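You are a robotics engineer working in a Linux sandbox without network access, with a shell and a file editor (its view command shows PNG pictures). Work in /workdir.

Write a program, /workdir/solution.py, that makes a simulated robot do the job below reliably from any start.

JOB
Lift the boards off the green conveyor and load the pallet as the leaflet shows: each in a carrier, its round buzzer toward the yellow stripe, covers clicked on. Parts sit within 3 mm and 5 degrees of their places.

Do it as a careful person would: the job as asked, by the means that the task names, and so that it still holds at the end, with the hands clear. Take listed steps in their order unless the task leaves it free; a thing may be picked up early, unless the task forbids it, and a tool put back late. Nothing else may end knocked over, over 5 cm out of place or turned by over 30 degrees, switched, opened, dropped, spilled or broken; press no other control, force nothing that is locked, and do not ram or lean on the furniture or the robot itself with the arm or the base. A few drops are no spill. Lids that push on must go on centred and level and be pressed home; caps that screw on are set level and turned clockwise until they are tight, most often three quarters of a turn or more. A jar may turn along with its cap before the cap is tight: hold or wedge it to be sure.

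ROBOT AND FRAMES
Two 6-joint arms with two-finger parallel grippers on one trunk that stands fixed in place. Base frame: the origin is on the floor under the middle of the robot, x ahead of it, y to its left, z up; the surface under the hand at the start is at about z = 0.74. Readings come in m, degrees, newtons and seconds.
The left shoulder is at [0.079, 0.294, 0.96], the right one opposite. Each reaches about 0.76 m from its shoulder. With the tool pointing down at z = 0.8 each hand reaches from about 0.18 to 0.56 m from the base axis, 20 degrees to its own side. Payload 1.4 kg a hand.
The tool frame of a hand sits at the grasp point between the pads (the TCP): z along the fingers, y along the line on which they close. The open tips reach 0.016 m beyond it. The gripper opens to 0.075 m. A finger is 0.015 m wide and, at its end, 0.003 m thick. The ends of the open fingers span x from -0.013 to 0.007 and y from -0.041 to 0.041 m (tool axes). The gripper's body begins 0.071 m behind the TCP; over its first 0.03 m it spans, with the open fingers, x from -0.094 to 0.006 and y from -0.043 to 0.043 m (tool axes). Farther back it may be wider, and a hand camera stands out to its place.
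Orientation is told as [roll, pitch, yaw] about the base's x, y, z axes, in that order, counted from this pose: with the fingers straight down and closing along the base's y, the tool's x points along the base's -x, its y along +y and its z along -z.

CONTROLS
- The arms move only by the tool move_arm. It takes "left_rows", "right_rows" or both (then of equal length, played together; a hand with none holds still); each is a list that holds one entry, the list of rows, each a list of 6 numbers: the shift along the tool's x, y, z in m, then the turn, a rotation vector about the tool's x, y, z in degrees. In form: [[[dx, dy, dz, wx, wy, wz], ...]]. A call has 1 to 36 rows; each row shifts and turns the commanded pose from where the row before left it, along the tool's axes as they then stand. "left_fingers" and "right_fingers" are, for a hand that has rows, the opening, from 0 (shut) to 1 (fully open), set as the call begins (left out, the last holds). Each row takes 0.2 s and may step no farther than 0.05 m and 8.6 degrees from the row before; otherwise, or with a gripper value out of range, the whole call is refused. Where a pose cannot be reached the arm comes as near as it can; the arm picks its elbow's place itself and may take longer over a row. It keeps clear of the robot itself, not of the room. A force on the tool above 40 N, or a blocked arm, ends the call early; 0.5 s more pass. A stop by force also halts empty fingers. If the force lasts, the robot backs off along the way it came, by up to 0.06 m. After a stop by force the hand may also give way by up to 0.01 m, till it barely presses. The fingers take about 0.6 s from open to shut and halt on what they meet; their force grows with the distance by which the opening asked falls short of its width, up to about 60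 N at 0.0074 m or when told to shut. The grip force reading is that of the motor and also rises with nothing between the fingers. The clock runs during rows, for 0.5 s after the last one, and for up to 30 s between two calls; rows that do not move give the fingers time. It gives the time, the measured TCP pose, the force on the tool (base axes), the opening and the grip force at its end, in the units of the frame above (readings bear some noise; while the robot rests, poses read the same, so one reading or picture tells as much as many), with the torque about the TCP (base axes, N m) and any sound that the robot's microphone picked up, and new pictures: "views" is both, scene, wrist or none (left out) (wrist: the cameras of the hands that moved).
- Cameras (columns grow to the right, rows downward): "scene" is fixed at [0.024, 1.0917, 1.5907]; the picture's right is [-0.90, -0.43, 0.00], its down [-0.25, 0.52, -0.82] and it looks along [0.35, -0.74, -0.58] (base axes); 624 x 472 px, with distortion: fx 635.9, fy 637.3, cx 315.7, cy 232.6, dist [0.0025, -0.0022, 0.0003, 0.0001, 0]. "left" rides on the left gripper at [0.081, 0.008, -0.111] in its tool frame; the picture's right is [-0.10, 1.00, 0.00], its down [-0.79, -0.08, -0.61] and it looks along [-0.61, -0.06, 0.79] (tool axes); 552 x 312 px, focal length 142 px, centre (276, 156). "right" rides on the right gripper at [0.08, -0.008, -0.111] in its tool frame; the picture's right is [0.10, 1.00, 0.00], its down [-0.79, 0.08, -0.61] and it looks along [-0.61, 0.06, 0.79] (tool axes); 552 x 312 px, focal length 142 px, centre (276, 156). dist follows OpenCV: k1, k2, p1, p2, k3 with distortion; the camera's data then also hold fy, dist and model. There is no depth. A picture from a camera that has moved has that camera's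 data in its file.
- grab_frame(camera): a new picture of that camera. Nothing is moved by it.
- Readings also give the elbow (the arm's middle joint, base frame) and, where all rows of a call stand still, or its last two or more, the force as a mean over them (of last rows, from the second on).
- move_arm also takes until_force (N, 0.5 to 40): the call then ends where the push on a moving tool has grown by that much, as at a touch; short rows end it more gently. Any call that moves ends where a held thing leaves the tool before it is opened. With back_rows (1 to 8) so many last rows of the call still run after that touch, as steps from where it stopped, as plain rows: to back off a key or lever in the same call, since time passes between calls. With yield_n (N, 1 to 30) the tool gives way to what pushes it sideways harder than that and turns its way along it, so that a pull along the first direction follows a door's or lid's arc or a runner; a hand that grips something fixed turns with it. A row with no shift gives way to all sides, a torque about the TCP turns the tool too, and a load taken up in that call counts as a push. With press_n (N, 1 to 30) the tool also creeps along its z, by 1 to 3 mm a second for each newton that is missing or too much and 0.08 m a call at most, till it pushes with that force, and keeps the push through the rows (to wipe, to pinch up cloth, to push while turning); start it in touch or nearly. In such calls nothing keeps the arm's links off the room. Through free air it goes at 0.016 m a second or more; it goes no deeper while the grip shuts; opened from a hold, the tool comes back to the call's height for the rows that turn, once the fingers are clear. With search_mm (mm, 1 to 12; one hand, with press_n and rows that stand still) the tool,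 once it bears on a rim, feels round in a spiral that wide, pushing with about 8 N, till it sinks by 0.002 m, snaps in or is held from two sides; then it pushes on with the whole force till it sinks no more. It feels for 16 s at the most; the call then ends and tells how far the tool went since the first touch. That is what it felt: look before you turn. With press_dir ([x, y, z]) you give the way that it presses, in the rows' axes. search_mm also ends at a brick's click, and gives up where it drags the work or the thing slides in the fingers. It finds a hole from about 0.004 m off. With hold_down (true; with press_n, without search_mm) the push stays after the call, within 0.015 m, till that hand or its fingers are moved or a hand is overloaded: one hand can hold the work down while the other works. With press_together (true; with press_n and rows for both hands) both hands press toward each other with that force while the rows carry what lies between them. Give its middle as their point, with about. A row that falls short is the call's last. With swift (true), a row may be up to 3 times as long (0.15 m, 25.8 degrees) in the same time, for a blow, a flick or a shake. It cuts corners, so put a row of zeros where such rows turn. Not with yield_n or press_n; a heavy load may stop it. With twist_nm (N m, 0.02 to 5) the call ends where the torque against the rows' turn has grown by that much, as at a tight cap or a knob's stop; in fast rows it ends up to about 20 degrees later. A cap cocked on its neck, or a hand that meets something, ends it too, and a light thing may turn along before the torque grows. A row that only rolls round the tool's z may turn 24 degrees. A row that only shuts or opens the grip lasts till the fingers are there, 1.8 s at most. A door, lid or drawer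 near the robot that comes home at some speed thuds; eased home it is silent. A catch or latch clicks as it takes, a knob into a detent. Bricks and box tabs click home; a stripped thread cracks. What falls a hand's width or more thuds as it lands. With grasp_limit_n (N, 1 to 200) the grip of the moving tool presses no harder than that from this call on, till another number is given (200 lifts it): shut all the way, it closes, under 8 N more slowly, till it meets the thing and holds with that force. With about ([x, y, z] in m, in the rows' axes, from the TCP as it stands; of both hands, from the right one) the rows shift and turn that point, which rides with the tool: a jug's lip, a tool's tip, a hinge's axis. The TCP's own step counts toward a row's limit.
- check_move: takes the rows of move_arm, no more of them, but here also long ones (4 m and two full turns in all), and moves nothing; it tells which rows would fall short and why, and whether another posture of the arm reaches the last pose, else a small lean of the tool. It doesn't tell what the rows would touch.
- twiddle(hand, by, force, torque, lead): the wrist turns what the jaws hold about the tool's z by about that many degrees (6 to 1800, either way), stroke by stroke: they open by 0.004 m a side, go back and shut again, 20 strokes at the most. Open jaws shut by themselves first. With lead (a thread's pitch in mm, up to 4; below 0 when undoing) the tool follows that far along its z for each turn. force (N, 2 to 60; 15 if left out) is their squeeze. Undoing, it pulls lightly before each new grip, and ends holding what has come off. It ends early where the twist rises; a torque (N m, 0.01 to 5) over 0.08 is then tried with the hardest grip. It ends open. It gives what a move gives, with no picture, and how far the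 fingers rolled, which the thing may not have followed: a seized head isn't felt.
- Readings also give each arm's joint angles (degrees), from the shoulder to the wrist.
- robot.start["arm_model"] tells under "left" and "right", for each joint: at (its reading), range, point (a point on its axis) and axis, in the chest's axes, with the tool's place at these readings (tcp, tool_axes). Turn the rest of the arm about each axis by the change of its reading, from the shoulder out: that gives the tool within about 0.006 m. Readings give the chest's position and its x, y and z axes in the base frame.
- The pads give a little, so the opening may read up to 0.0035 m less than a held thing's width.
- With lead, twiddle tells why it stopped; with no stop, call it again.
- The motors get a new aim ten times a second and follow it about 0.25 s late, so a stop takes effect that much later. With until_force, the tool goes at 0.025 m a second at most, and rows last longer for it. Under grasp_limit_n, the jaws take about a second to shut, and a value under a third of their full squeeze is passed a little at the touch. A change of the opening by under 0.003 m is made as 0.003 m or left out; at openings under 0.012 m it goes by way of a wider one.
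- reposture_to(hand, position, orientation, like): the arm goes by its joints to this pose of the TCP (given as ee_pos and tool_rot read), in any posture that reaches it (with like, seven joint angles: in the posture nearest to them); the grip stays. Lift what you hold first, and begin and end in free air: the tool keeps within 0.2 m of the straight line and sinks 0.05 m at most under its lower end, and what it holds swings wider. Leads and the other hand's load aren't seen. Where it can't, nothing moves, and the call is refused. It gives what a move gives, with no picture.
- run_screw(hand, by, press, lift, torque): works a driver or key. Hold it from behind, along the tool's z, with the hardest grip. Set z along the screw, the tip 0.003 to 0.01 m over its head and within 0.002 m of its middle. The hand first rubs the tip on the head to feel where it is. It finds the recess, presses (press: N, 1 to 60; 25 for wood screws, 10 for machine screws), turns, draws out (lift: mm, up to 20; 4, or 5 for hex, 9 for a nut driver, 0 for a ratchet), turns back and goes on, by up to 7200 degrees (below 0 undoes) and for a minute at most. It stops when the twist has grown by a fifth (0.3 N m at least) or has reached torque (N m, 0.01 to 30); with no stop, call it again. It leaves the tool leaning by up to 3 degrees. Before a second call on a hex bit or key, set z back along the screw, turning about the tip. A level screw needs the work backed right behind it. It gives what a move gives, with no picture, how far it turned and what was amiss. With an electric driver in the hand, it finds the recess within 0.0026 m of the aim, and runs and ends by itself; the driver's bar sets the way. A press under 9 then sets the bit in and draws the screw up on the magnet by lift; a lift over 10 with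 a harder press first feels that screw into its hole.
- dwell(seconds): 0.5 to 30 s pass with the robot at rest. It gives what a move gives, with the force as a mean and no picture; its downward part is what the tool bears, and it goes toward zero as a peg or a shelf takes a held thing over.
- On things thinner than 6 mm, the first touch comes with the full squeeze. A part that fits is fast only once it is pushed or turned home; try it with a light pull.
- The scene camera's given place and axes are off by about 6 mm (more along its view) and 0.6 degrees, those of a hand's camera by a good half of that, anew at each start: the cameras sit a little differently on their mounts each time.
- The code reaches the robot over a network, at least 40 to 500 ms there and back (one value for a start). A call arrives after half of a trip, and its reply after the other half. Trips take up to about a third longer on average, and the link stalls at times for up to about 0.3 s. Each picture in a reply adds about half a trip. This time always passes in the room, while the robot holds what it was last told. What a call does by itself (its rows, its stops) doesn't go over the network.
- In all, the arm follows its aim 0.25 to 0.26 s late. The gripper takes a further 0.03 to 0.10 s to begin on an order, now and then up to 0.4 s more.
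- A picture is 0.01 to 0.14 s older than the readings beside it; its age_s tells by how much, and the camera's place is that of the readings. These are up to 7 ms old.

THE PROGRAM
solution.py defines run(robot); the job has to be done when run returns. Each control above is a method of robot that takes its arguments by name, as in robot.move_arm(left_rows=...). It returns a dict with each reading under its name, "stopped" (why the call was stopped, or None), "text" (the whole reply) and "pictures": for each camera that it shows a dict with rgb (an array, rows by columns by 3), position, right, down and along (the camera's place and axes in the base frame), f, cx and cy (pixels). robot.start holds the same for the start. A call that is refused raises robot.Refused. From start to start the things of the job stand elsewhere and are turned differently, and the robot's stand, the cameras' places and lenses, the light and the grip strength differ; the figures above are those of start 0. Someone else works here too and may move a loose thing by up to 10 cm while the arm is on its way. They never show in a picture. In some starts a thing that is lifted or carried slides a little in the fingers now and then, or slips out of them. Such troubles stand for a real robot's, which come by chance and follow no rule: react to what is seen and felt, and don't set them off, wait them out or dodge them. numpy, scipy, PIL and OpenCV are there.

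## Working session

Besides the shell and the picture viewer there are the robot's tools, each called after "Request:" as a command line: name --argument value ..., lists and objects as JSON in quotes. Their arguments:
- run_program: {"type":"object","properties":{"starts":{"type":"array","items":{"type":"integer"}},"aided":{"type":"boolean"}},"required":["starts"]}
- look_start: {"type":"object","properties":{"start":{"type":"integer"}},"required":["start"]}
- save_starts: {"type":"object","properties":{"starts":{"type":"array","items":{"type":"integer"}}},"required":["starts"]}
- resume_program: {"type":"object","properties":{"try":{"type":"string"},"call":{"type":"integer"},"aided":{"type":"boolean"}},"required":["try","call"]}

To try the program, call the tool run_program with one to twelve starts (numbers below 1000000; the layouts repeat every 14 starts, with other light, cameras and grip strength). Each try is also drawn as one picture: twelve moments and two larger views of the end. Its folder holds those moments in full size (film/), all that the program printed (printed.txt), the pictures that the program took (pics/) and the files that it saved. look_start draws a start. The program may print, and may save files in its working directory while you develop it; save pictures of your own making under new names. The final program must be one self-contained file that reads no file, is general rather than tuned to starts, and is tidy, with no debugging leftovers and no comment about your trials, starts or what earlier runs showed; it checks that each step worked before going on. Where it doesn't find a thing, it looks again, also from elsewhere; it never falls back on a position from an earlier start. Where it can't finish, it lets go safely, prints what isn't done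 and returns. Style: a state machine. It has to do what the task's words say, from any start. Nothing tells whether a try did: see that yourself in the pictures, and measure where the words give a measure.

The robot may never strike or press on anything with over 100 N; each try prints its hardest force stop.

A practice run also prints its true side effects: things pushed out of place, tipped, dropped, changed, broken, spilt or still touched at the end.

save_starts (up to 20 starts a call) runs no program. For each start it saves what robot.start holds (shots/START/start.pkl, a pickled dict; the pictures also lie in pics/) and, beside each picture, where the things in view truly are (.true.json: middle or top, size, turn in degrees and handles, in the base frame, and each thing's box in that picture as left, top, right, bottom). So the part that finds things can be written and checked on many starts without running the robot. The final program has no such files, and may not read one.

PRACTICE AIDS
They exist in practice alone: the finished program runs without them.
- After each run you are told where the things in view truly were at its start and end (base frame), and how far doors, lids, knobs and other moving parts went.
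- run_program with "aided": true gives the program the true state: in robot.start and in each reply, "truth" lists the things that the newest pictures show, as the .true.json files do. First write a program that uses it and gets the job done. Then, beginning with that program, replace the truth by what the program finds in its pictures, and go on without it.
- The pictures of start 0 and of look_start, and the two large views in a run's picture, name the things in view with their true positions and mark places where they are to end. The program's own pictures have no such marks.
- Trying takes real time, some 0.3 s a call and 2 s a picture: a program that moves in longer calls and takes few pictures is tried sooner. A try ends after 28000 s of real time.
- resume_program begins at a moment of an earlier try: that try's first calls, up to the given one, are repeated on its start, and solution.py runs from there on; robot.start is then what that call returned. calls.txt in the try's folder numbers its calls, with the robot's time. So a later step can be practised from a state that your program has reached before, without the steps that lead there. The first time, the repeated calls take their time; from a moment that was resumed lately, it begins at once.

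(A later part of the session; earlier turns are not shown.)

```bash
cd /workdir/dev/src; cat c_vision.py
```

```text
# ---------------------------------------------------------------- pictures

LUMA_CHROMA = np.array([[0.508, 0.998, 0.194], [-0.169, -0.331, 0.5], [0.5, -0.419, -0.081]], np.float32)
BLUR = 0.75
VEILED = 10000
WIDE, NARROW = (8, 6, 4, 3, 2, 2, 1.5, 1.5), (3, 2, 1.5, 1.5)


class View:
    """A picture, the camera's pose, and the gripper as it stands in that picture."""

    def __init__(self, picture, gains, camera, hand):
        self.rgb = (np.asarray(picture["rgb"])[..., :3] * gains).astype(np.float32)
        self.focal = picture["f"]
        self.centre = np.array([picture["cx"], picture["cy"]]) - 0.5
        self.size = np.array(self.rgb.shape[1::-1])
        self.camera = camera
        self.hand = hand

    def project(self, points):
        return points[..., :2] / np.maximum(points[..., 2:], MM) * self.focal + self.centre

    def inside(self, pixels):
        return ((pixels > 4) & (pixels < self.size - 5)).all(-1)

    def colours(self, pixels, blur=0):
        image = cv2.GaussianBlur(self.rgb, (0, 0), blur) if blur > 0.3 else self.rgb
        return cv2.remap(image, pixels.astype(np.float32), None, cv2.INTER_CUBIC, borderMode=cv2.BORDER_REPLICATE)


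def cast(view, items, pixels, ground="table"):
    """Render (shape, pose in the camera) items at the pixels.

    Gives 1 / depth, a number for the faces that each ray meets (0: none, from VEILED on: through
    clear plastic), and the colour.
    """
    rays = ((pixels.reshape(-1, 2) - view.centre) / view.focal).T.astype(np.float32)
    count = rays.shape[1]
    near, face = np.zeros(count, np.float32), np.zeros(count, np.int64)
    palette, veils, first = [np.array(PAINT[ground][:1], np.float32)], [], 1
    for shape, T in items:
        for planes, corners, colours, clear in shape.solids:
            corners = apply(T, corners)
            if corners[:, 2].min() > 2 * MM:
                flat = corners[:, :2] / corners[:, 2:]
                low, high = flat.min(0), flat.max(0)
                k = np.flatnonzero((rays[0] >= low[0]) & (rays[0] <= high[0]) & (rays[1] >= low[1]) & (rays[1] <= high[1]))
            else:
                k = np.arange(count)
            normals = planes[:, :3] @ T[:3, :3].T
            gaps = planes[:, 3] - normals @ T[:3, 3]
            front = np.flatnonzero(gaps > 0)
            if not len(k) or not len(front):
                continue
            slopes = (-normals / gaps[:, None]).astype(np.float32)
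            nearness = slopes[:, :2] @ rays[:, k] + slopes[:, 2:]
            entry = nearness[front].min(0)
            hit = entry > np.maximum(nearness[gaps <= 0].max(0), near[k])
            met = first + front[nearness[front][:, hit].argmin(0)]
            if clear:
                veils.append((k[hit], entry[hit], met))
            else:
                near[k[hit]], face[k[hit]] = entry[hit], met
            palette.append(colours)
            first += len(colours)
    colour = np.concatenate(palette)[face]
    for k, entry, met in veils:
        before = entry > near[k]
        face[k[before]] += met[before] * VEILED
        colour[k[before]] += 0.5 * (np.array(PAINT["clear"][0]) - colour[k[before]])
    grid = pixels.shape[:-1]
    return near.reshape(grid), face.reshape(grid), colour.reshape(*grid, 3)


def edge_points(view, items, target, most):
    """Visible points on the edges of the target item, their normals in the picture, and their stretch of edge."""
    shape, T = target
    ends = apply(T, shape.edges)
    spans = view.project(ends[:, 1]) - view.project(ends[:, 0])
    lengths = np.linalg.norm(spans, axis=1)
    counts = np.where((ends[..., 2] > 0.01).all(1), np.minimum(lengths / 1.5 + 0.3, 300), 0).astype(int)
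    edge = np.repeat(np.arange(len(counts)), counts)
    index = np.arange(len(edge)) - np.repeat(np.cumsum(counts) - counts, counts)
    points = shape.edges[edge, 0] + (shape.edges[edge, 1] - shape.edges[edge, 0]) * ((index + 0.5) / counts[edge])[:, None]
    seen = apply(T, points)
    k = np.flatnonzero(view.inside(view.project(seen)))
    if len(k):
        near, face, _ = cast(view, items, view.project(seen[k]))
        k = k[(near * (seen[k, 2] - 0.4 * MM) < 1) & ((face < VEILED) | shape.solids[0][3])]
    if len(k) > most:
        k = k[np.linspace(0, len(k) - 1, most).astype(int)]
    along = spans[edge[k]] / lengths[edge[k], None]
    return points[k], np.c_[-along[:, 1], along[:, 0]], edge[k] * 40 + index[k] // 10


def learn_colours(face, stretch, nominal, kernel, observed, trust):
    """The colours of the faces that best explain the observed profiles; the ground may vary along an edge."""
    keys = np.where(face > 0, face, -1 - stretch[:, None])
    _, first, label = np.unique(keys, return_index=True, return_inverse=True)
    label = label.ravel()
    mixing = sparse.kron(sparse.identity(len(face)), kernel * (kernel > 0.004), format="csr") \
        @ sparse.csr_matrix((np.ones(len(label)), (np.arange(len(label)), label)))
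    observed = observed.reshape(-1, 3)
    prior = nominal.reshape(-1, 3)[first]
    prior = prior * observed.mean(0) / (mixing @ prior).mean(0)
    system = splu((mixing.T @ mixing + trust * sparse.identity(len(first))).tocsc())
    return system.solve(mixing.T @ observed + trust * prior)[label].reshape(nominal.shape)


def edge_offsets(view, items, pixels, normals, stretch, reach, ground):
    """Slide the rendered colour profile across each edge point by up to `reach` pixels.

    Gives the best offset, its weight, and the weight that a perfect match would have.
    """
    pitch = 0.25 if reach <= 2 else 0.5
    soften = max(0, reach / 5 - 0.3)
    sigma = np.hypot(BLUR, soften)
    half, pad, slide = (int(round(x / pitch)) for x in (2 * sigma + 0.5, 2 * sigma, reach))

    def across(n):
        return pixels[:, None] + ((np.arange(-n, n) + 0.5) * pitch)[:, None] * normals[:, None]

    _, face, colour = cast(view, items, across(half + pad), ground)
    seen = view.colours(across(half + slide), soften)
    kernel = np.exp(-0.5 * ((np.arange(2 * half)[:, None] + pad - np.arange(2 * (half + pad))) * pitch / sigma) ** 2)
    kernel /= kernel.sum(1, keepdims=True)
    if reach <= 3:
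        every = int(0.5 / pitch)
        colour = learn_colours(face, stretch, colour, kernel[::every], seen[:, slide:slide + 2 * half:every],
                               0.3 if reach <= 2 else 3)
    space = LUMA_CHROMA * np.array([[1], [1], [1]] if reach <= 2 else [[1], [2], [2]], np.float32)
    colour, seen = colour @ space.T, seen @ space.T
    window = np.sqrt(np.hanning(2 * half + 2)[1:-1]).astype(np.float32)
    window /= window.sum()
    profile = kernel @ colour
    profile -= (window @ profile)[:, None]
    windows = np.lib.stride_tricks.sliding_window_view(seen, 2 * half, axis=1)
    cross = np.einsum("nsci,nic->ns", windows, (profile * window[:, None]).astype(np.float32))
    spread = np.maximum((windows ** 2 @ window - (windows @ window) ** 2).sum(2), 0)
    energy = (profile ** 2).sum(2) @ window + 1e-6
    gain = np.clip(cross / energy[:, None], *((0.75, 1.3) if reach <= 3 else (0.5, 1.6)))
    match = 2 * gain * cross / (spread + gain ** 2 * energy[:, None] + 12)
    offsets = np.arange(1 - slide, slide) * pitch
    before, peak, after = match[:, :-2], match[:, 1:-1], match[:, 2:]
    score = np.where((peak >= before) & (peak > after), peak - 0.25 * (offsets / reach) ** 2, -1)
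    best = np.arange(len(pixels)), score.argmax(1)
    before, peak, after = before[best], peak[best], after[best]
    found = offsets[best[1]] + 0.5 * pitch * (before - after) / np.minimum(before - 2 * peak + after, -1e-6)
    jump = ((colour[:, half + pad] - colour[:, half + pad - 1]) ** 2).sum(1)
    possible = jump / (jump + 625) * energy / (energy + 40)
    weight = possible * np.where(score[best] > 0, np.clip((peak - 0.4) / 0.5, 0, 1) ** 2, 0)
    return np.where(weight > 0, found, 0), weight, possible


def fit(view, shape, T, sigmas, others=(), reaches=WIDE, ground="table"):
    """Refine a shape's pose in the camera.

    Gives the pose, and the share of the expected edges that the picture shows there.
    """
    prior, stiffness = T, 1 / np.square(sigmas)
    for reach in reaches:
        items = [(shape, T), *others]
        points, normals, stretch = edge_points(view, items, items[0], 1000 if reach <= 2 else 500)
        if len(points) < 20:
            return T, 0.0
        pixels = view.project(apply(T, points))
        offsets, weight, possible = edge_offsets(view, items, pixels, normals, stretch, reach, ground)
        aim = (pixels * normals).sum(1) + offsets
        for scale in (0.7, 0.5, 0.3, 0.3):
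            seen = apply(T, points)
            miss = aim - (view.project(seen) * normals).sum(1)
            slope = normals * view.focal / seen[:, 2:]
            slope = np.c_[slope, -(slope * seen[:, :2]).sum(1) / seen[:, 2]] @ T[:3, :3]
            J = np.c_[slope, np.cross(points, slope)]
            w = weight / (1 + (miss / (scale * reach)) ** 2) ** 2
            T = moved(T, np.linalg.solve(J.T @ (J * w[:, None]) + np.diag(stiffness),
                                         J.T @ (w * miss) + step_to(T, prior) * stiffness))
    return T, float((weight * (np.abs(miss) < 0.5)).sum() / (possible.sum() + 5))


def tones(rgb):
    """Colour features that shade and glare change little."""
    r, g, b = np.moveaxis(np.log(np.maximum(rgb, 0) + 8), -1, 0)
    return np.stack([np.arcsinh(4 * (r - b + 0.14)), np.arcsinh(4 * (2 * g - r - b)) * 0.7, 0.33 * (r + g + b)], -1).astype(np.float32)


def search(view, shape, centre, span, yaws, ground, most):
    """Likely level poses of a shape within `span` of the pose `centre`, best first.

    The picture is turned into a map and compared with the shape as rendered at each yaw.
    """
    cell, eye = 2.5 * MM, inverse(view.camera)
    corners = np.concatenate([solid[1] for solid in shape.solids])
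    size = np.abs(corners).max(0)
    half = int(np.hypot(size[0], size[1]) / cell) + 5

    def grid(n):
        x, y = np.mgrid[-n:n + 1, -n:n + 1] * cell
        return np.stack([x, y, np.full_like(x, 0.6 * size[2])], -1)

    def slide(image, template):
        return cv2.matchTemplate(image, template, cv2.TM_CCORR)

    pixels = view.project(apply(eye, grid(half + int(span / cell)) + centre[:3, 3]))
    valid = (view.inside(pixels) & (cast(view, [view.hand], pixels)[1] == 0)).astype(np.float32)
    chart = tones(view.colours(pixels)) * valid[..., None]
    patch = view.project(apply(eye, grid(half) + centre[:3, 3]))
    scores = []
    for yaw in yaws:
        turn = euler(0, 0, yaw)
        mask = (np.abs(grid(half) @ turn)[..., :2] < size[:2] + 9 * MM).all(-1).astype(np.float32)
        model = cv2.GaussianBlur(cast(view, [(shape, eye @ pose(centre[:3, 3], turn))], patch, ground)[2], (0, 0), 1)
        model = tones(model) * mask[..., None]
        count = slide(valid, mask) + 1e-3
        chart_sum = np.stack([slide(chart[..., i], mask) for i in range(3)])
        model_sum = np.stack([slide(valid, model[..., i]) for i in range(3)])
        shared = (chart_sum * model_sum).sum(0) / count
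        total = slide((chart ** 2).sum(2), mask) + slide(valid, (model ** 2).sum(2)) - 2 * shared
        missing = (1.05 - count / mask.sum()) * model[mask > 0].var(0).sum() * mask.sum()
        scores.append(2 * (slide(chart, model) - shared) / (total + missing))
    scores = np.array(scores)
    found = []
    while len(found) < most and scores.max() > 0.2:
        k, i, j = np.unravel_index(scores.argmax(), scores.shape)
        place = centre[:3, 3] + np.array([i - scores.shape[1] // 2, j - scores.shape[2] // 2, 0]) * cell
        found.append((pose(place, euler(0, 0, yaws[k])), float(scores.max())))
        scores[:, max(i - 22, 0):i + 23, max(j - 22, 0):j + 23] = 0
    return found


def likeness(view, target, others=(), ground="table"):
    """How well the colours on and closely around a fitted item agree with its model (1: fully)."""
    outline = view.project(apply(target[1], np.concatenate([solid[1] for solid in target[0].solids])))
    low, high = np.maximum(outline.min(0) - 6, 0), np.minimum(outline.max(0) + 6, view.size - 1)
    if (high - low < 12).any():
        return 0.0
    pixels = np.stack(np.meshgrid(np.arange(low[0], high[0]), np.arange(low[1], high[1])), -1)
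    own = cast(view, [target], pixels)[1] > 0
    mask = (cv2.dilate(own.astype(np.uint8), np.ones((7, 7))) > 0) & (cast(view, [view.hand], pixels)[1] == 0)
    if (own & mask).sum() < 50:
        return 0.0
    model = tones(cv2.GaussianBlur(cast(view, [target, *others], pixels, ground)[2], (0, 0), 1.4))[mask]
    seen = tones(view.colours(pixels, 1.2))[mask]
    bias = ((seen - model).mean(0) ** 2) @ [1, 1, 0.3]
    model, seen = model - model.mean(0), seen - seen.mean(0)
    return float(2 * (model * seen).sum(1).mean() / (model.var(0).sum() + seen.var(0).sum() + bias))
```

```bash
cd /workdir/dev/src; cat d_arm.py
```

```text
# ---------------------------------------------------------------- arms

JOINTS = [0, 1, 3, 4, 5, 6]
STIFFNESS = np.array([80, 80, 80, 10, 10, 10])
FULL_OPENING = 0.075


class Arm:
    """One arm with its camera. Poses given to and by it are true ones, as far as it has learnt its errors."""

    def __init__(self, robot, side):
        self.robot, self.side = robot, side
        self.sign = 1 if side == "left" else -1
        model, chest = robot.start["arm_model"][side], np.array(robot.start["chest position"])
        self.zero = np.array(model["at"])[JOINTS]
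        self.limits = np.array(model["range"])[JOINTS].T + [[2, 2, 20, 2, 2, 2], [-2] * 6]
        self.pivots = np.array(model["point"])[JOINTS] + chest
        self.axes = np.array(model["axis"])[JOINTS]
        self.axes /= np.linalg.norm(self.axes, axis=1)[:, None]
        self.zero_pose = pose(model["tcp"] + chest, Rotation.from_matrix(np.transpose(model["tool_axes"])).as_matrix())
        # What the motors' readings lack of the true joint angles, and how unsure that is. The wrist's
        # errors turn the tool, but leave it in its place when it points down in front of the shoulder.
        self.errors = np.zeros(6)
        self.doubt = np.diag(np.square([0.3, 0.4, 0.4, 2.5, 2.5, 3]))
        self.offsets = np.zeros((3, 6))
        ahead = self.solve(tool_at(0.4, self.pivots[0, 1], 0.8, 0), self.zero)[0]
        self.offsets[:, 3:] = -self.forward(ahead)[1][:3, 3:]
        # Friction holds each joint until its aim lies `slack` to either side of `bias`.
        self.slack = np.array([0.27, 1.45, 0.75, 0.65, 0.65, 0.6])
        self.bias = np.array([0, 0, -0.45, 0.05, 0, 0])
        self.sounds = []
        self.read(robot.start)
        self.aim = self.reading
        self.mount = inverse(self.reading) @ self.told_camera(robot.start["pictures"][side])
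        self.told_mount = self.mount
        self.gains = np.ones(3)

    # Kinematics

    def forward(self, angles, errors=np.zeros(6)):
        """The tool's pose, and its shift and turn per degree of each joint."""
        turns = Rotation.from_rotvec(self.axes * ((angles + errors - self.zero) * DEG)[:, None]).as_matrix()
        T, axes, pivots = pose(self.offsets @ errors), np.zeros((6, 3)), np.zeros((6, 3))
        for i, (turn, pivot) in enumerate(zip(turns, self.pivots)):
            axes[i], pivots[i] = T[:3, :3] @ self.axes[i], apply(T, pivot)
            T = T @ pose(pivot - turn @ pivot, turn)
        T = T @ self.zero_pose
        return T, np.c_[np.cross(axes, T[:3, 3] - pivots), axes].T * DEG

    def solve(self, goal, angles, errors=np.zeros(6)):
        """The joint angles that come nearest to a pose, and how far they miss it."""
        weights = np.array([1, 1, 1, 0.3, 0.3, 0.3])
        for _ in range(40):
            T, J = self.forward(angles, errors)
            miss = np.r_[goal[:3, 3] - T[:3, 3], Rotation.from_matrix(goal[:3, :3] @ T[:3, :3].T).as_rotvec()] * weights
            if np.linalg.norm(miss) < 1e-5:
                break
            J = J * weights[:, None]
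            pull = J.T @ miss
            J[:, (angles <= self.limits[0]) & (pull < 0) | (angles >= self.limits[1]) & (pull > 0)] = 0
            step = np.linalg.solve(J.T @ J + (1e-9 + 1e-4 * miss @ miss) * np.eye(6), J.T @ miss)
            if np.abs(step).max() < 1e-3:
                break
            angles = np.clip(angles + step * min(1, 15 / np.abs(step).max()), *self.limits)
        return angles, np.linalg.norm(miss)

    def elbow(self, goal):
        """How far the elbow is bent with the tool at this pose; 0 if it is out of reach."""
        angles, miss = self.solve(goal, self.zero, self.errors)
        return angles[2] if miss < 0.1 * MM else 0

    @property
    def tool(self):
        return self.forward(self.angles, self.errors)[0]

    # Moving

    def read(self, reply):
        side = self.side
        self.reading = pose(reply[side + "_ee_pos"], euler(*reply[side + "_tool_rot"]) @ DOWN)
        self.angles = self.solve(self.reading, np.array(reply[side + "_joint angles"])[JOINTS])[0]
        self.opening = reply[side + "_gripper_width"]
        self.force = np.array(reply[side + "_force"])
        self.stopped = reply["stopped"]
        self.sounds += re.findall("snap|pop", str(reply.get("heard")))

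    def send(self, aims, opening=None, **options):
        """Command the tool through these poses, as they are read."""
        rows, start = [], self.aim
        for aim in aims:
            for goal in line(start, aim, 0.048, 8.4):
                rows.append((step_to(start, goal) / [1, 1, 1, DEG, DEG, DEG]).tolist())
                start = goal
        if opening is not None:
            options[self.side + "_fingers"] = float(np.clip(opening / FULL_OPENING, 0, 1))
        for first in range(0, len(rows), 36):
            self.read(self.robot.move_arm(**{self.side + "_rows": [rows[first:first + 36]]}, **options))
            if self.stopped:
                break
        self.aim = self.reading if self.stopped else start

    def lead(self):
        """How far each joint's aim is ahead of its reading."""
        return self.solve(self.aim, self.angles)[0] - self.angles

    def go(self, *goals, pace=0.035, rest=1, opening=None, touching=False):
        """Move along straight lines, with each joint's aim kept ahead by its friction."""
        path, start = [self.angles], self.tool
        for goal in goals:
            steps = line(start, goal, pace, max(pace * 200, 1))
            if goal is goals[-1] and len(steps) > 1:
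                steps[-1:] = [moved(steps[-2], step_to(steps[-2], goal) * share) for share in (0.55, 0.88, 1)]
            for step in steps:
                path.append(self.solve(step, path[-1], self.errors)[0])
            start = goal
        way, aims = np.clip((self.lead() - self.bias) / self.slack, -1, 1), []
        for before, after in zip(path, path[1:]):
            way = np.clip(way + (after - before) / 0.12, -1, 1)
            aims.append(self.forward(after + self.bias + self.slack * way)[0])
        self.send(aims + aims[-1:] * rest, opening)
        if not self.stopped and not touching:
            drawn = way * np.sign(path[-1] - path[-2]) > 0.99
            short = np.clip(path[-1] - self.angles, -0.6, 0.6) * drawn
            self.bias = self.bias + 0.35 * short
            self.slack = np.maximum(self.slack + 0.2 * short * way, 0.1)

    def fingers(self, opening, rows=3, **options):
        self.send([self.aim] * rows, opening, **options)

    def press(self, point, push):
        """Push through a point with a force in newtons, by aiming the soft joints beyond their places."""
        tool, J = self.forward(self.angles, self.errors)
        torques = J.T @ np.r_[push, np.cross(point - tool[:3, 3], push)] / DEG
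        wanted = torques / STIFFNESS / DEG + self.bias + self.slack * np.clip(torques / 0.3, -1, 1)
        lead = self.lead()
        shares = [*np.linspace(0.1, 1, 10), 1, 1]
        self.send([self.forward(self.angles + lead + (wanted - lead) * share)[0] for share in shares])

    # Seeing

    @staticmethod
    def told_camera(picture):
        axes = np.transpose([picture["right"], picture["down"], picture["along"]])
        return pose(picture["position"], Rotation.from_matrix(axes).as_matrix())

    def look(self):
        picture = self.robot.grab_frame(camera=self.side)["pictures"][self.side]
        self.angles = self.solve(self.told_camera(picture) @ inverse(self.told_mount), self.angles)[0]
        return View(picture, self.gains, self.tool @ self.mount, (hand_shape(self.opening), inverse(self.mount)))

    def placed(self, angles, seen):
        """The base pose of what was seen at these joint angles, and its change with the joints' errors."""
        tool, J = self.forward(angles, self.errors)
        T = tool @ self.mount @ seen
        J[:3] += np.cross(J[3:].T, T[:3, 3] - tool[:3, 3]).T + self.offsets
        return T, J

    def learn(self, seen, height, earlier, noise):
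        """Refine the joints' errors from a level thing at a known height that may have been seen before."""
        def update(miss, J, sigmas):
            spread = J @ self.doubt @ J.T + np.diag(np.square(sigmas))
            if miss @ np.linalg.solve(spread, miss) < 16:
                gain = self.doubt @ J.T @ np.linalg.inv(spread)
                self.errors = self.errors - gain @ miss
                self.doubt = self.doubt - gain @ J @ self.doubt

        self.doubt = self.doubt + 0.08 ** 2 * np.eye(6)
        T, J = self.placed(self.angles, seen)
        update(np.array([T[2, 3] - height, -T[1, 2], T[0, 2]]), J[2:5], noise[2:5])
        if earlier:
            (T, J), (T0, J0) = self.placed(self.angles, seen), self.placed(*earlier)
            update(np.r_[T[:2, 3] - T0[:2, 3], yaw_of(inverse(T0) @ T) * DEG], (J - J0)[[0, 1, 5]], noise[[0, 1, 5]])

    def unsure(self, seen):
        """Sigmas for the pose of a thing that is known to lie level at a known height."""
        J = self.placed(self.angles, seen)[1]
        return np.hypot(np.sqrt(np.diag(J @ self.doubt @ J.T)), units(15, 15, 1.5, 0.5, 0.5, 8))


def line(start, goal, longest, widest):
    """Evenly spaced poses from start (left out) to goal."""
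    step = step_to(start, goal)
    count = int(max(1, np.ceil(np.linalg.norm(step[:3]) / longest), np.ceil(np.linalg.norm(step[3:]) / DEG / widest)))
    return [moved(start, step * (i + 1) / count) for i in range(count)]
```

```bash
cd /workdir/dev/src; cat e_world.py
```

```text
# ---------------------------------------------------------------- the parts

@dataclass(frozen=True)
class Kind:
    """How a kind of part is handled. Lengths are in mm."""
    name: str
    top: float          # its height
    tips: tuple         # x and z of the fingertips on it
    width: float        # the fingers' opening when they hold it
    openings: tuple     # their opening to take it, and to let it go
    squeeze: float      # N
    carry: float        # the height of its foot over the table on its way
    seat: float         # the height of its foot in its slot
    rim: float          # how far over its seat it meets what it fits into
    play: float         # how far off it may be there
    low: float          # how near over its seat it has to come before it is pressed or let go


CARRIER = Kind("carrier", 26, (-15, 13), 67.6, (75, 75), 30, 55, 13, 9.2, 1.8, 3.5)
BOARD = Kind("board", 12.9, (-5, 9), 52.8, (63, 59), 25, 105, 34.4, 3.2, 1.8, 4.7)
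COVER = Kind("cover", 35.7, (0, 25.5), 13, (36, 30), 200, 85, 31.85, 7.2, 1.0, 4.4)
SHAPES = {"carrier": carrier_shape(), "cover": cover_shape(),
          "green board": board_shape("green"), "blue board": board_shape("blue")}
PALLET = pallet_shape()
TIP = np.array([0.5, 0, 15.8]) * MM
ASKEW = units(12, 12, 8, 6, 6, 8)


class Part:
    """One step of the leaflet: a part and the slot (1 left, 0 middle, -1 right) that it goes to."""

    def __init__(self, kind, slot, name=None):
        self.kind, self.slot, self.name = kind, slot, name or kind.name
        self.shape = SHAPES[self.name]
        self.turns = (0, 180) if kind is BOARD else (0,)    # the ways round that it can be told apart
        self.pose = None        # where it lies loose, in the base frame
        self.level = True       # whether it lies flat on the table or the belt
        self.home = None        # where it last lay flat
        self.place = None       # where it is on the pallet, once it is loaded
        self.tries = 0          # how often it was looked for or reached for
        self.misses = 0         # how often it failed to sit right
        self.clicked = False

    def __str__(self):
        return f"{self.name} in the {('middle', 'left', 'right')[self.slot]} slot"


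def grip(x, z, tilt):
    """The tool's pose in a part's frame with the middle of the fingertips' ends at (x, 0, z) mm."""
    axes = euler(0, -tilt, 0) @ DOWN
    return pose(np.array([x, 0, z]) * MM - axes @ TIP, axes)


def ground_under(T):
    return "belt" if T[2, 3] > BELT_Z - 5 * MM else "table"


def aside(miss):
    """How far off sideways the corners of a part are, in mm, at this offset."""
    return max(abs(miss[0]) + 0.6 * abs(miss[5]), abs(miss[1]) + 0.85 * abs(miss[5]))


def perch(miss):
    """How much a board at this offset seems to lie on its carrier's far end tab, and on its left wall."""
    return np.array([miss[0] - miss[4], miss[1] + miss[3]])


def judge(view, shape, start, sigmas, others, ground, reaches=WIDE):
    """Fit a shape; gives its pose in the camera and a quality, which is 0 if the picture doesn't show it there."""
    others, ground = [view.hand, *others], "belt" if ground == "belt" else "table"
    seen, share = fit(view, shape, start, sigmas, others, reaches, ground)
    like = likeness(view, (shape, seen), others, ground)
    P('      judge', round(share, 2), round(like, 2), offset(np.eye(4), view.camera @ seen)) #DBG
    return seen, share + like if share > 0.35 and like > 0.5 and share + like > 1 else 0


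def spot(view, shape, centre, span, yaws, sigmas, ground, others=(), most=3, turns=(0,)):
    """Poses in the camera, with their quality, at which the picture shows a shape near `centre`."""
    found = []
    for start, score in search(view, shape, centre, span, yaws, ground, most):
        if distance(start, centre) > 0.03:
            closer = search(view, shape, start, 0.025, yaw_of(start) + np.array([-8, -4, 0, 4, 8]), ground, 1)
            start, score = closer[0] if closer else (start, 0)
        if score > 0.3:
            start = inverse(view.camera) @ start
            tried = [judge(view, shape, start @ shift(0, 0, 0, turn), sigmas(start), others, ground) for turn in turns]
            found.append(max(tried, key=lambda item: item[1]))
    return [item for item in found if item[1]]


def colour_fits(view, part, seen):
    """Whether a board that was seen is more like this part than like a board of the other colour."""
    likes = {name: likeness(view, (shape, seen), [view.hand], ground_under(view.camera @ seen))
             for name, shape in SHAPES.items() if name.endswith(part.kind.name)}
    P('      colour', likes) #DBG
    return max(likes, key=likes.get) == part.name


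def at_stop_bar(view, T):
    """Whether the belt's yellow stop bar leaves no room for a finger to the right of a board."""
    strip = np.array([[(x, -43, 0) for x in range(-44, 45, 4)]]) * MM
    pixels = view.project(apply(inverse(view.camera) @ T, strip))
    free = view.inside(pixels) & (cast(view, [view.hand], pixels)[1] == 0)
    yellow = tones(view.colours(pixels))[..., 0] > 1.5
    P('      bar', free.sum(), np.median(tones(view.colours(pixels))[free], 0)) #DBG
    return (yellow & free).sum() > 0.4 * free.sum()
```

```bash
cd /workdir/dev/src; sed -n 1,290p f_job.py
```

```text
# ---------------------------------------------------------------- the job

DOWN4 = pose((0, 0, 0), DOWN) #DBG
class State(Enum):
    CALIBRATE = auto()
    CHOOSE = auto()
    FIND = auto()
    APPROACH = auto()
    CLEAR = auto()
    GRASP = auto()
    DRAG = auto()
    CARRY = auto()
    SEAT = auto()
    CLICK = auto()
    RELEASE = auto()
    CHECK = auto()
    RECOVER = auto()
    SEEK = auto()
    SET_DOWN = auto()
    INSPECT = auto()
    FINISH = auto()
    DONE = auto()


TRIES = 14
TRAVEL_Z = 0.89
# Where each kind is looked for: the arm, its tool's pose, and the middle of what it sees.
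SURVEYS = {
    CARRIER: [("right", (0.37, -0.35, 1.0, 22), (450, -350, 740)), ("right", (0.5, -0.35, 0.97, 22), (560, -350, 740)),
              ("right", (0.38, -0.5, 0.97, 10), (430, -500, 740)), ("right", (0.45, -0.2, 0.97, 20), (520, -200, 740))],
    BOARD: [("left", (0.494, 0.38, 0.943, 20), (520, 380, 798)), ("left", (0.48, 0.48, 0.96, 20), (520, 500, 798)),
            ("left", (0.48, 0.28, 0.96, 15), (520, 280, 798)), ("left", (0.36, 0.36, 0.95, 10), (400, 360, 740))],
    COVER: [("left", (0.505, 0.02, 0.944, 30), (600, 0, 740)), ("right", (0.53, -0.17, 0.94, 25), (600, -170, 740)),
            ("left", (0.53, 0.13, 0.94, 25), (600, 130, 740))],
}


class Job:
    """The state machine: each state is a method that returns the next state."""

    def __init__(self, robot):
        self.arms = {side: Arm(robot, side) for side in ("left", "right")}
        self.arm = None
        self.parts = [Part(CARRIER, slot) for slot in (1, 0, -1)] \
            + [Part(BOARD, slot, f"{colour} board") for slot, colour in ((-1, "green"), (0, "blue"), (1, "green"))] \
            + [Part(COVER, slot) for slot in (0, 1, -1)]
        self.part = None
        self.pallet = shift(430, 0, 740)
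        self.sightings = {}
        self.grip = None        # the planned pose of the tool on the part
        self.held = None        # the part's pose in the tool
        self.clarity = 0        # how clearly the last picture showed it there
        self.goal = None        # its seat, as last seen
        self.stopover = None    # where it is to be set down instead

    def run(self):
        state = State.CALIBRATE
        while state is not State.DONE:
            P(state.name, self.part) #DBG
            state = getattr(self, state.name.lower())()

    # What is where

    def in_slot(self, kind):
        """The part of this kind that shares the slot with the present one."""
        return next(part for part in self.parts if part.kind is kind and part.slot == self.part.slot)

    def seat_of(self, part):
        """A part's place on the pallet: in its slot, or on the carrier as that stands there."""
        slot = shift(SLOT_X, part.slot * SLOT_PITCH, 0) if part.kind is CARRIER else self.in_slot(CARRIER).place
        return levelled(slot, part.kind.seat * MM)

    def load(self, *without):
        """The shape of the pallet with the parts that are loaded."""
        parts = [(part.shape, part.place) for part in self.parts if part.place is not None and part not in without]
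        return joined([(PALLET, np.eye(4)), *parts], (PALLET, SHAPES["carrier"]))

    def over_pallet(self, T, margin):
        return (np.abs(offset(self.pallet, T)[:2]) < np.array([68, 160]) + margin).all()

    def sits(self, part, miss):
        """Whether a part that is seen at this offset from its seat is loaded."""
        if part.kind is BOARD and part.misses < 4 and (np.abs(perch(miss)) > (2.7 if part.misses else 2, 3)).any():
            return False
        return (np.abs(miss) < (3, 3, 3.5, 4, 4, 4)).all() and (part.clicked or part.kind is not COVER)

    def facing(self):
        """The part's pose, turned round if need be so that its x points away from the hand."""
        return self.part.pose @ shift(0, 0, 0, 0 if self.grip[1, 1] > 0 else 180)

    def holds(self):
        return abs(self.arm.opening / MM - self.part.kind.width) < 2.5 and "left the tool" not in str(self.arm.stopped)

    def may_try(self):
        self.part.tries += 1
        return self.part.tries <= TRIES

    # Getting about

    def use(self, side):
        """Make this the working arm, with the other one out of its way."""
        if self.arm and self.arm.side != side:
            self.park()
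        self.arm = self.arms[side]
        return self.arm

    def travel(self, goal, opening=None):
        """Take the empty hand to a pose, over everything on the table."""
        def raised(T):
            return pose((*T[:2, 3], max(T[2, 3], TRAVEL_Z)), T[:3, :3])

        tool = self.arm.tool
        way = [raised(tool), raised(goal)] if distance(tool, goal) > 0.03 else []
        self.arm.go(*[T for T in way if T[2, 3] <= TRAVEL_Z], goal, rest=2, opening=opening)

    def park(self):
        self.travel(tool_at(0.3, self.arm.sign * 0.33, 0.95, 0))

    def bring(self, goal, higher=0):
        """Take the held part over a place, at its carrying height; tells whether it came along."""
        def high(T):
            return pose((*T[:2, 3], TABLE_Z + (self.part.kind.carry + higher) * MM), T[:3, :3]) @ inverse(self.held)

        arm = self.arm
        if arm.tool[2, 3] < high(arm.tool @ self.held)[2, 3] - 8 * MM:
            arm.go(high(arm.tool @ self.held), pace=0.015)
        if self.holds():
            arm.go(high(goal), rest=2)
        return self.holds()

    def plan(self, goal):
        """The arm and the most upright grip with which it works easily at the part and at a goal, or None."""
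        part = self.part
        steepest = 34 if any(other.kind is COVER and other.place is not None for other in self.parts) else 42
        turn = shift(0, 0, 0, 180 if abs(yaw_of(part.pose)) > 115 else 0)
        options = []
        for side, arm in self.arms.items():
            for tilt in range(6, steepest + 1, 2):
                G, elbow = turn @ grip(*part.kind.tips, tilt), 180
                for T in (part.pose, goal, shift(0, 0, 50) @ part.pose, shift(0, 0, 50) @ goal):
                    elbow = elbow and min(elbow, arm.elbow(T @ G))
                if elbow > 24:
                    options.append((tilt + max(tilt - 28, 0) + max(62 - elbow, 0) + 1.5 * max(44 - elbow, 0), side, G))
                    P('      option', side, tilt, round(elbow), round(options[-1][0])) if 0 else 0 #DBG
                if elbow > 62:
                    break
        return min(options, key=lambda option: option[0])[1:] if options else None

    def stopovers(self):
        """Free places on the table for a part that can't go to its seat yet, or not with one grip."""
        home = [self.part.home] if self.part.home is not None and not self.part.level else []
        return home + [shift(330, y, 740, yaw) for yaw in (0, -90, 90) for y in (310, -310)]

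    # Seeing

    def note(self, view, name, seen, height, noise):
        """Learn from a level thing that was seen; gives its pose in the base frame."""
        arm = self.arm
        arm.learn(seen, height, self.sightings.get((name, arm.side)), noise)
        self.sightings[name, arm.side] = arm.angles, seen
        view.camera = arm.tool @ arm.mount
        return view.camera @ seen

    def see_pallet(self, view, others=()):
        """Find the pallet with its load, where it was or else anywhere near; gives its pose in the camera."""
        load, start = self.load(), inverse(view.camera) @ self.pallet
        seen, share = fit(view, load, start, self.arm.unsure(start), [view.hand, *others])
        P('    pallet', round(share, 2), offset(start, seen)) #DBG
        if share < 0.65:
            yaws = yaw_of(self.pallet) + np.arange(-32, 33, 8)
            found = spot(view, load, levelled(self.pallet, TABLE_Z), 0.15, yaws, self.arm.unsure, "table", others, 2)
            if not found:
                return None
            seen = max(found, key=lambda item: item[1])[0]
        self.pallet = self.note(view, "pallet", seen, TABLE_Z, units(1.5, 1.5, 1.5, 0.35, 0.35, 0.4))
        return seen

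    def see_seat(self, view, seen):
        """The part's seat in the camera, and the loaded pallet as an item; `seen` is where the part itself is."""
        others = [(self.part.shape, seen)]
        pallet = self.see_pallet(view, others)
        if pallet is None:
            return None, None
        seat = self.seat_of(self.part)
        if self.part.kind is not CARRIER:
            carrier = self.in_slot(CARRIER)
            stands, share = fit(view, carrier.shape, pallet @ carrier.place, units(0.7, 0.7, 0.05, 0.02, 0.02, 0.5),
                                [view.hand, (self.load(carrier), pallet), *others], NARROW)
            P('    carrier', round(share, 2), offset(pallet @ carrier.place, stands)[[0, 1, 5]]) #DBG
            if share > 0.5:
                seat = levelled(inverse(pallet) @ stands, seat[2, 3])
        return pallet @ seat, (self.load(), pallet)

    def backdrop(self, view):
        """The loaded pallet as an item, if the part lies on or at it."""
        pallet = self.see_pallet(view) if self.over_pallet(self.part.pose, 60) else None
        return [] if pallet is None else [(self.load(), pallet)]

    def see_part(self, view, span):
        """Find the loose part again near where it was."""
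        part, ground = self.part, ground_under(self.part.pose)
        if not part.level:
            others = self.backdrop(view)
            seen, quality = judge(view, part.shape, inverse(view.camera) @ part.pose, ASKEW / 2, others, ground)
            part.pose = view.camera @ seen if quality else part.pose
            return quality > 0
        height = BELT_Z if ground == "belt" else TABLE_Z
        yaws = yaw_of(part.pose) + np.arange(-4, 5) * (8 if span > 0.05 else 2)
        found = spot(view, part.shape, levelled(part.pose, height), span, yaws, self.arm.unsure, ground,
                     most=3 if span > 0.05 else 1, turns=part.turns if span > 0.05 else (0,))
        found = [seen for seen, _ in found if colour_fits(view, part, seen) and not self.over_pallet(view.camera @ seen, 10)]
        if not found:
            return False
        seen = min(found, key=lambda seen: distance(view.camera @ seen, part.pose))
        part.home = part.pose = self.note(view, "part", seen, height, units(2, 2, 2, 0.8, 0.8, 0.8))
        return True

    def see_held(self, view, others=()):
        """Measure how the part lies in the fingers. It can slide and turn only between their faces."""
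        arm, planned = self.arm, inverse(self.grip)
        slid = step_to(planned, self.held) * [1, 0, 1, 0, 1, 0]
        best, clarity = None, 0.37
        for x, pitch in ((0, 0), (-7, 0), (7, 0), (0, -8), (0, 8), (0, -16), (0, 16)):
            start = inverse(arm.mount) @ moved(planned, slid + units(x, 0, 0, 0, pitch, 0))
            seen, share = fit(view, self.part.shape, start, units(4, 1, 4, 0.6, 5, 0.8), [view.hand, *others],
                              WIDE if x or pitch else WIDE[2:])
            P('    held', round(share, 2), offset(planned, arm.mount @ seen)) #DBG
            if share > clarity:
                best, clarity = seen, share + 0.02
            if share > self.clarity - 0.08:
                break
        if best is not None:
            self.held, self.clarity = arm.mount @ best, max(clarity, 0.5)
        return best is not None

    def measure(self):
        """How far the held part is from its seat, in mm and degrees, from one picture of both."""
        arm = self.arm
        view = arm.look()
        seat, pallet = self.see_seat(view, inverse(arm.mount) @ self.held)
        if seat is None or not self.see_held(view, [pallet]):
            return None
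        self.goal = view.camera @ seat
        miss = offset(self.goal, arm.tool @ self.held)
        P('  miss', miss, arm.force, TRUTH(self.part.kind.name, self.goal)) #DBG
        return miss

    # States

    def calibrate(self):
        """Find each camera's place from its own fingers, and each arm's errors from the pallet."""
        for side in ("right", "left"):
            self.arm = self.arms[side]
            self.park()
        for side in ("left", "right"):
            arm = self.use(side)
            arm.go(tool_at(0.27, arm.sign * 0.32, 0.83, -15), opening=FULL_OPENING, rest=2)
            view = arm.look()
            arm.gains = np.array(PAINT["table"][0]) / np.median(view.rgb[70:125, 170:380], (0, 1))
            view.rgb *= arm.gains
            seen, share = fit(view, *view.hand, units(3.5, 3.5, 3.5, 0.3, 0.3, 0.3), reaches=(10, 8) + WIDE)
            P('  fingers', share) #DBG
            arm.mount = inverse(seen)
            for x, y, z, tilt, yaw in ((0.407, 0.02, 0.944, 15, 0), (0.42, 0.12, 0.88, 0, -20), (0.46, -0.03, 0.87, 25, 10)):
                arm.go(tool_at(x, arm.sign * y, z, tilt, arm.sign * yaw), rest=2)
                self.see_pallet(arm.look())
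            P('  pallet', offset(np.eye(4), self.pallet), arm.errors, TRUTH('pallet', self.pallet)) #DBG
        return State.CHOOSE if self.sightings else State.FINISH

    def choose(self):
        """Take up the leaflet's next step whose slot is ready for it."""
        for i, part in enumerate(self.parts):
            ready = all(other.place is not None for other in self.parts[:i] if other.slot == part.slot)
            if part.place is None and part.tries < TRIES and ready:
                self.part = part
                return State.FIND if part.pose is None else State.APPROACH
        return State.INSPECT

    def find(self):
        """Look for a loose part of the kind, from one place after another."""
        part = self.part
        for side, tool, centre in SURVEYS[part.kind]:
            if not self.may_try():
                return State.CHOOSE
            arm, centre = self.use(side), shift(*centre)
            self.travel(tool_at(*tool), part.kind.openings[0] * MM)
            view = arm.look()
            found = spot(view, part.shape, centre, 0.22, np.arange(-50, 51, 10), arm.unsure, ground_under(centre),
                         most=4, turns=part.turns)
            poses = [view.camera @ seen for seen, _ in found if colour_fits(view, part, seen)]
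```

```bash
cd /workdir/dev/src; sed -n 290,560p f_job.py
```

```text
            poses = [view.camera @ seen for seen, _ in found if colour_fits(view, part, seen)]
            poses = [T for T in poses if not self.over_pallet(T, 10)]
            if poses:
                wanted = {CARRIER: shift(350, -200, 0), BOARD: shift(520, 600, 0), COVER: shift(600, part.slot * 150, 0)}
                part.pose = min(poses, key=lambda T: distance(T, wanted[part.kind]))
                return State.APPROACH
        return State.FIND

    def approach(self):
        """Choose an arm and a grip, and bring the open fingers over the part; follow it if it has been moved."""
        part, kind, before = self.part, self.part.kind, self.part.pose
        if not self.may_try():
            return State.CHOOSE
        seat = self.pallet @ self.seat_of(part)
        blocked = kind is COVER and self.in_slot(BOARD).place is None
        for goal in ([] if blocked else [seat]) + self.stopovers():
            plan = self.plan(goal)
            if plan:
                break
        else:
            return State.FIND if part.level else State.SEEK
        arm, self.grip, self.stopover = self.use(plan[0]), plan[1], None if goal is seat else goal
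        P('  plan', plan[0], round(offset(DOWN4, self.grip)[4]), round(arm.elbow(goal @ self.grip)), offset(np.eye(4), part.pose), TRUTH(part.kind.name, part.pose)) #DBG
        self.travel(shift(0, 0, kind.top - kind.tips[1] + 40) @ part.pose @ self.grip, kind.openings[0] * MM)
        self.sightings.pop(("part", arm.side), None)
        view = arm.look()
        if not self.see_part(view, 0.12):
            return State.FIND if part.level else State.SEEK
        if np.abs(offset(before, part.pose)).max() > 20:
            return State.APPROACH
        return State.CLEAR if ground_under(part.pose) == "belt" and part.level and at_stop_bar(view, self.facing()) else State.GRASP

    def clear(self):
        """Draw the board off the stop bar, with the shut fingers behind its left row of plugs."""
        arm, part = self.arm, self.part

        def along(y, z):
            return pose(self.facing()[:3, 1] * y * MM + [0, 0, z * MM]) @ part.pose

        arm.go(along(10, 14) @ self.grip, pace=0.01, rest=4, opening=0)
        if self.see_part(arm.look(), 0.02):
            arm.go(along(10, 0) @ self.grip, pace=0.005)
            arm.go(along(38, 0) @ self.grip, pace=0.004, touching=True)
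            arm.go(along(34, 20) @ self.grip, pace=0.01)
            part.pose = along(20, 0)
        return State.APPROACH

    def grasp(self):
        """Line the fingers up just over the part, lower them and shut them."""
        arm, part, kind = self.arm, self.part, self.part.kind
        for lift in (9, 5, 5):
            arm.go(shift(0, 0, kind.top - kind.tips[1] + lift) @ part.pose @ self.grip, pace=0.01)
            if not self.see_part(arm.look(), 0.02):
                return State.APPROACH
            P('  above', offset(part.pose, arm.tool @ inverse(self.grip))) #DBG
            if abs(offset(part.pose @ self.grip, arm.tool)[1]) < 2:
                break
        for _ in range(3):
            arm.go(part.pose @ self.grip, pace=0.005)
            P('  down', offset(part.pose, arm.tool @ inverse(self.grip))) #DBG
            if offset(part.pose, arm.tool @ inverse(self.grip))[2] < 1.8:
                break
        arm.fingers(0, 6, grasp_limit_n=kind.squeeze)
        P('  opening', arm.opening) #DBG
        self.held, self.clarity = inverse(arm.tool) @ part.pose, 0.58
        view = arm.look()
        if self.holds() and self.see_held(view, [] if part.level else self.backdrop(view)):
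            if self.stopover is not None:
                return State.SET_DOWN
            perched = kind is BOARD and np.abs(offset(self.pallet @ self.seat_of(part), part.pose)).max() < 6
            return State.DRAG if perched and part.misses != 3 else State.CARRY
        arm.fingers(kind.openings[0] * MM)
        arm.go(shift(0, 0, 40) @ arm.tool, pace=0.012)
        return State.APPROACH

    def drag(self):
        """Slide a board off the tab or wall that it lies on; its low edge is in already and stops it."""
        arm, seat = self.arm, self.pallet @ self.seat_of(self.part)
        way = -perch(offset(seat, self.part.pose))
        push = seat[:3, :3] @ np.r_[3.5 * way / np.linalg.norm(way), -2]
        arm.press(seat[:3, 3], push)
        P('  dragged', way, arm.force) #DBG
        arm.press(seat[:3, 3], np.zeros(3))
        miss = self.measure()
        return State.RELEASE if miss is not None and aside(miss) < 3.5 else State.CARRY

    def carry(self):
        """Bring the part over its seat; if the pallet has been moved or isn't seen, follow it or look from higher up."""
        for higher in (0, 0, 50, 100, 0):
            seat = self.pallet @ self.seat_of(self.part)
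            if not self.arm.elbow(seat @ inverse(self.held)):
                break
            if not self.bring(seat, higher):
                return State.RECOVER
            miss = self.measure()
            if miss is not None and aside(miss) < 12:
                return State.SEAT
        return State.SET_DOWN

    def seat(self):
        """Lower the part in short steps, each aimed anew, and go below the rim only when it is lined up."""
        arm, kind = self.arm, self.part.kind
        height, waits, caught = kind.rim + 12, 0, 0
        for _ in range(30):
            goal = self.goal @ shift(0, 0, height)
            arm.go(goal @ inverse(self.held), pace=0.008 if height > kind.rim + 9 else 0.002, touching=height < kind.rim)
            P('  to', round(height, 1), offset(goal, arm.tool @ self.held), arm.lead()) #DBG
            if not self.holds():
                return State.RECOVER
            miss = self.measure()
            if miss is None or aside(miss) > 12:
                return State.CARRY if self.may_try() else State.SET_DOWN
            if height < 0 and miss[2] < kind.low and aside(miss) < 3.5:
                return State.CLICK if kind is COVER else State.RELEASE
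            if height < 0 or miss[2] > height + 4:
                height, caught = kind.rim + 9, caught + 1
                if caught > 5:
                    break
            elif miss[2] > kind.rim + 7:
                height = kind.rim + 4
            elif miss[2] > kind.rim and aside(miss) > kind.play and waits < 2:
                height, waits = max(miss[2] - 1.5, kind.rim + 1.5), waits + 1
            else:
                height, waits = miss[2] - (4 if kind is COVER else 7), 0
                height = -2.5 if height < 2 else height
        return State.SET_DOWN

    def click(self):
        """Press the cover home through its middle, harder until it is heard to snap."""
        arm = self.arm
        middle = (arm.tool @ self.held)[:3, 3]
        arm.sounds.clear()
        for force in (24, 32):
            arm.press(middle, np.array([0, 0, -force]))
            P('  pressed', force, arm.force, arm.sounds, arm.lead()) #DBG
            if arm.sounds:
                break
        arm.press(middle, np.zeros(3))
        return State.RELEASE

    def release(self):
        """Let go. A board is then nudged to either side, so that an edge left on the carrier's wall drops in."""
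        arm, part = self.arm, self.part
        part.pose, part.level = arm.tool @ self.held, False
        arm.fingers(part.kind.openings[1] * MM)
        if part.kind is BOARD:
            tool = arm.tool
            arm.go(*[tool @ shift(0, y, 0) for y in (4.5, 4.5, -4.5, -4.5, 0)], pace=0.003, touching=True)
        arm.go(shift(0, 0, 55) @ arm.tool, pace=0.012, rest=2)
        if part.kind is COVER and arm.sounds:
            part.clicked = arm.sounds[-1] == "snap"
        return State.CHECK

    def check(self):
        """See whether the part that was let go sits right; if not, it is taken again."""
        arm, part = self.arm, self.part
        view = arm.look()
        seat, pallet = self.see_seat(view, inverse(view.camera) @ self.pallet @ self.seat_of(part))
        if seat is None:
            return State.SEEK
        seen, quality = judge(view, part.shape, seat, units(3, 3, 3, 3, 3, 2), [pallet], "table", WIDE[2:])
        miss = offset(seat, seen)
        P('  CHECKED', part, miss, round(quality, 2), arm.sounds, TRUTH(part.kind.name, view.camera @ seat)) #DBG
        if not quality:
            return State.SEEK
        if self.sits(part, miss):
            if part.kind is not CARRIER:
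                self.in_slot(CARRIER).place = levelled(inverse(pallet[1]) @ seat, CARRIER.seat * MM)
            part.place = levelled(inverse(pallet[1]) @ seen, part.kind.seat * MM)
            return State.CHOOSE
        part.pose, part.misses = view.camera @ seen, part.misses + 1
        if part.kind is COVER and not part.clicked and ("pop" in arm.sounds or part.misses % 2 == 0):
            # The board under it is in the way: the cover comes off again, and the board is seated anew.
            board = self.in_slot(BOARD)
            board.pose, board.place, board.misses = self.pallet @ board.place, None, 1
        return State.APPROACH

    def recover(self):
        """The part has slipped. What is still in the fingers is carried on or set down; else it is sought."""
        arm, part = self.arm, self.part
        part.pose, part.level = arm.tool @ self.held, False
        arm.fingers(0, 6)
        if arm.opening > 4 * MM:
            return State.CARRY if self.holds() and self.see_held(arm.look()) and self.may_try() else State.SET_DOWN
        arm.go(shift(0, 0, 40) @ arm.tool, pace=0.012)
        return State.SEEK

    def seek(self):
        """Look for a part that has fallen: around where it was, at any height and lean, from several sides."""
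        arm, part = self.arm, self.part
        x, y = part.pose[:2, 3]
        for back, side, z in ((0.03, 0, 0.9), (0.06, 0.06, 0.93), (0.06, -0.06, 0.93), (0.1, 0, 0.98)):
            if not self.may_try():
                break
            tools = [tool_at(x - back, y + side, z, tilt) for tilt in (15, 25, 35)]
            self.travel(next((tool for tool in tools if arm.elbow(tool) > 40), tools[-1]), FULL_OPENING)
            view = arm.look()
            others, found = self.backdrop(view), []
            floors = [(TABLE_Z, "table")] + [(BELT_Z, "belt")] * (part.kind is BOARD) \
                + [(TABLE_Z + height * MM, "plate") for height in (20, 40) if others]
            for height, ground in floors:
                found += spot(view, part.shape, levelled(part.pose, height), 0.12, yaw_of(part.pose) + np.arange(-45, 46, 9),
                              lambda start: ASKEW, ground, others)
            taken = [self.pallet @ other.place for other in self.parts if other.shape is part.shape and other.place is not None]
            found = [(view.camera @ seen, quality) for seen, quality in found if colour_fits(view, part, seen)]
            found = [(T, quality) for T, quality in found if all(distance(T, other) > 0.02 for other in taken)]
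            if found:
                part.pose = max(found, key=lambda item: item[1] - 3 * distance(item[0], part.pose))[0]
                miss = offset(self.pallet @ self.seat_of(part), part.pose)
                P('  sought', offset(np.eye(4), part.pose), miss, TRUTH(part.kind.name, part.pose)) #DBG
                return State.CHECK if np.abs(miss).max() < 4 and (part.clicked or part.kind is not COVER) else State.APPROACH
        part.tries = TRIES
        return State.CHOOSE

    def set_down(self):
        """Put the part on a free place that the arm reaches with its present grip, and let go."""
        arm, part = self.arm, self.part
        places = [T for T in (self.stopover, part.home, *self.stopovers()) if T is not None]
        place = next((T for T in places if arm.elbow(T @ inverse(self.held))), levelled(arm.tool @ self.held, TABLE_Z))
        if not self.bring(place) and arm.opening < 4 * MM:
            return State.RECOVER
        arm.go(shift(0, 0, 10) @ place @ inverse(self.held), pace=0.012)
        arm.go(shift(0, 0, -3) @ place @ inverse(self.held), pace=0.004, touching=True)
        arm.fingers(part.kind.openings[0] * MM)
        arm.go(shift(0, 0, 50) @ arm.tool, pace=0.012)
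        part.pose, part.home, part.level = place, place, True
        return State.CHOOSE

    def inspect(self):
        """Look over the covers once more; one that no picture shows in its place is sought again."""
        arm = self.arm
        doubtful = [part for part in self.parts if part.kind is COVER and part.place is not None]
        for y in (0, 100, -100):
            if not doubtful:
                return State.FINISH
            self.travel(self.pallet @ shift(-30, y, 160) @ tool_at(0, 0, 0, 20), FULL_OPENING)
            view = arm.look()
            pallet = self.see_pallet(view)
            for part in doubtful[:] if pallet is not None else []:
                seen, quality = judge(view, part.shape, pallet @ part.place, units(3, 3, 3, 3, 3, 2),
                                      [(self.load(part), pallet)], "table", WIDE[2:])
                P('  inspected', part, quality, offset(pallet @ part.place, seen)) #DBG
                if quality and self.sits(part, offset(pallet @ part.place, seen)):
                    doubtful.remove(part)
        if not doubtful:
            return State.FINISH
        self.part = part = doubtful[0]
        part.pose, part.place = self.pallet @ part.place, None
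        return State.SEEK

    def finish(self):
        self.park()
        for part in self.parts:
            if part.place is None:
                print(f"Not done: the {part}.")
        return State.DONE


def run(robot):
    Job(robot).run()
```

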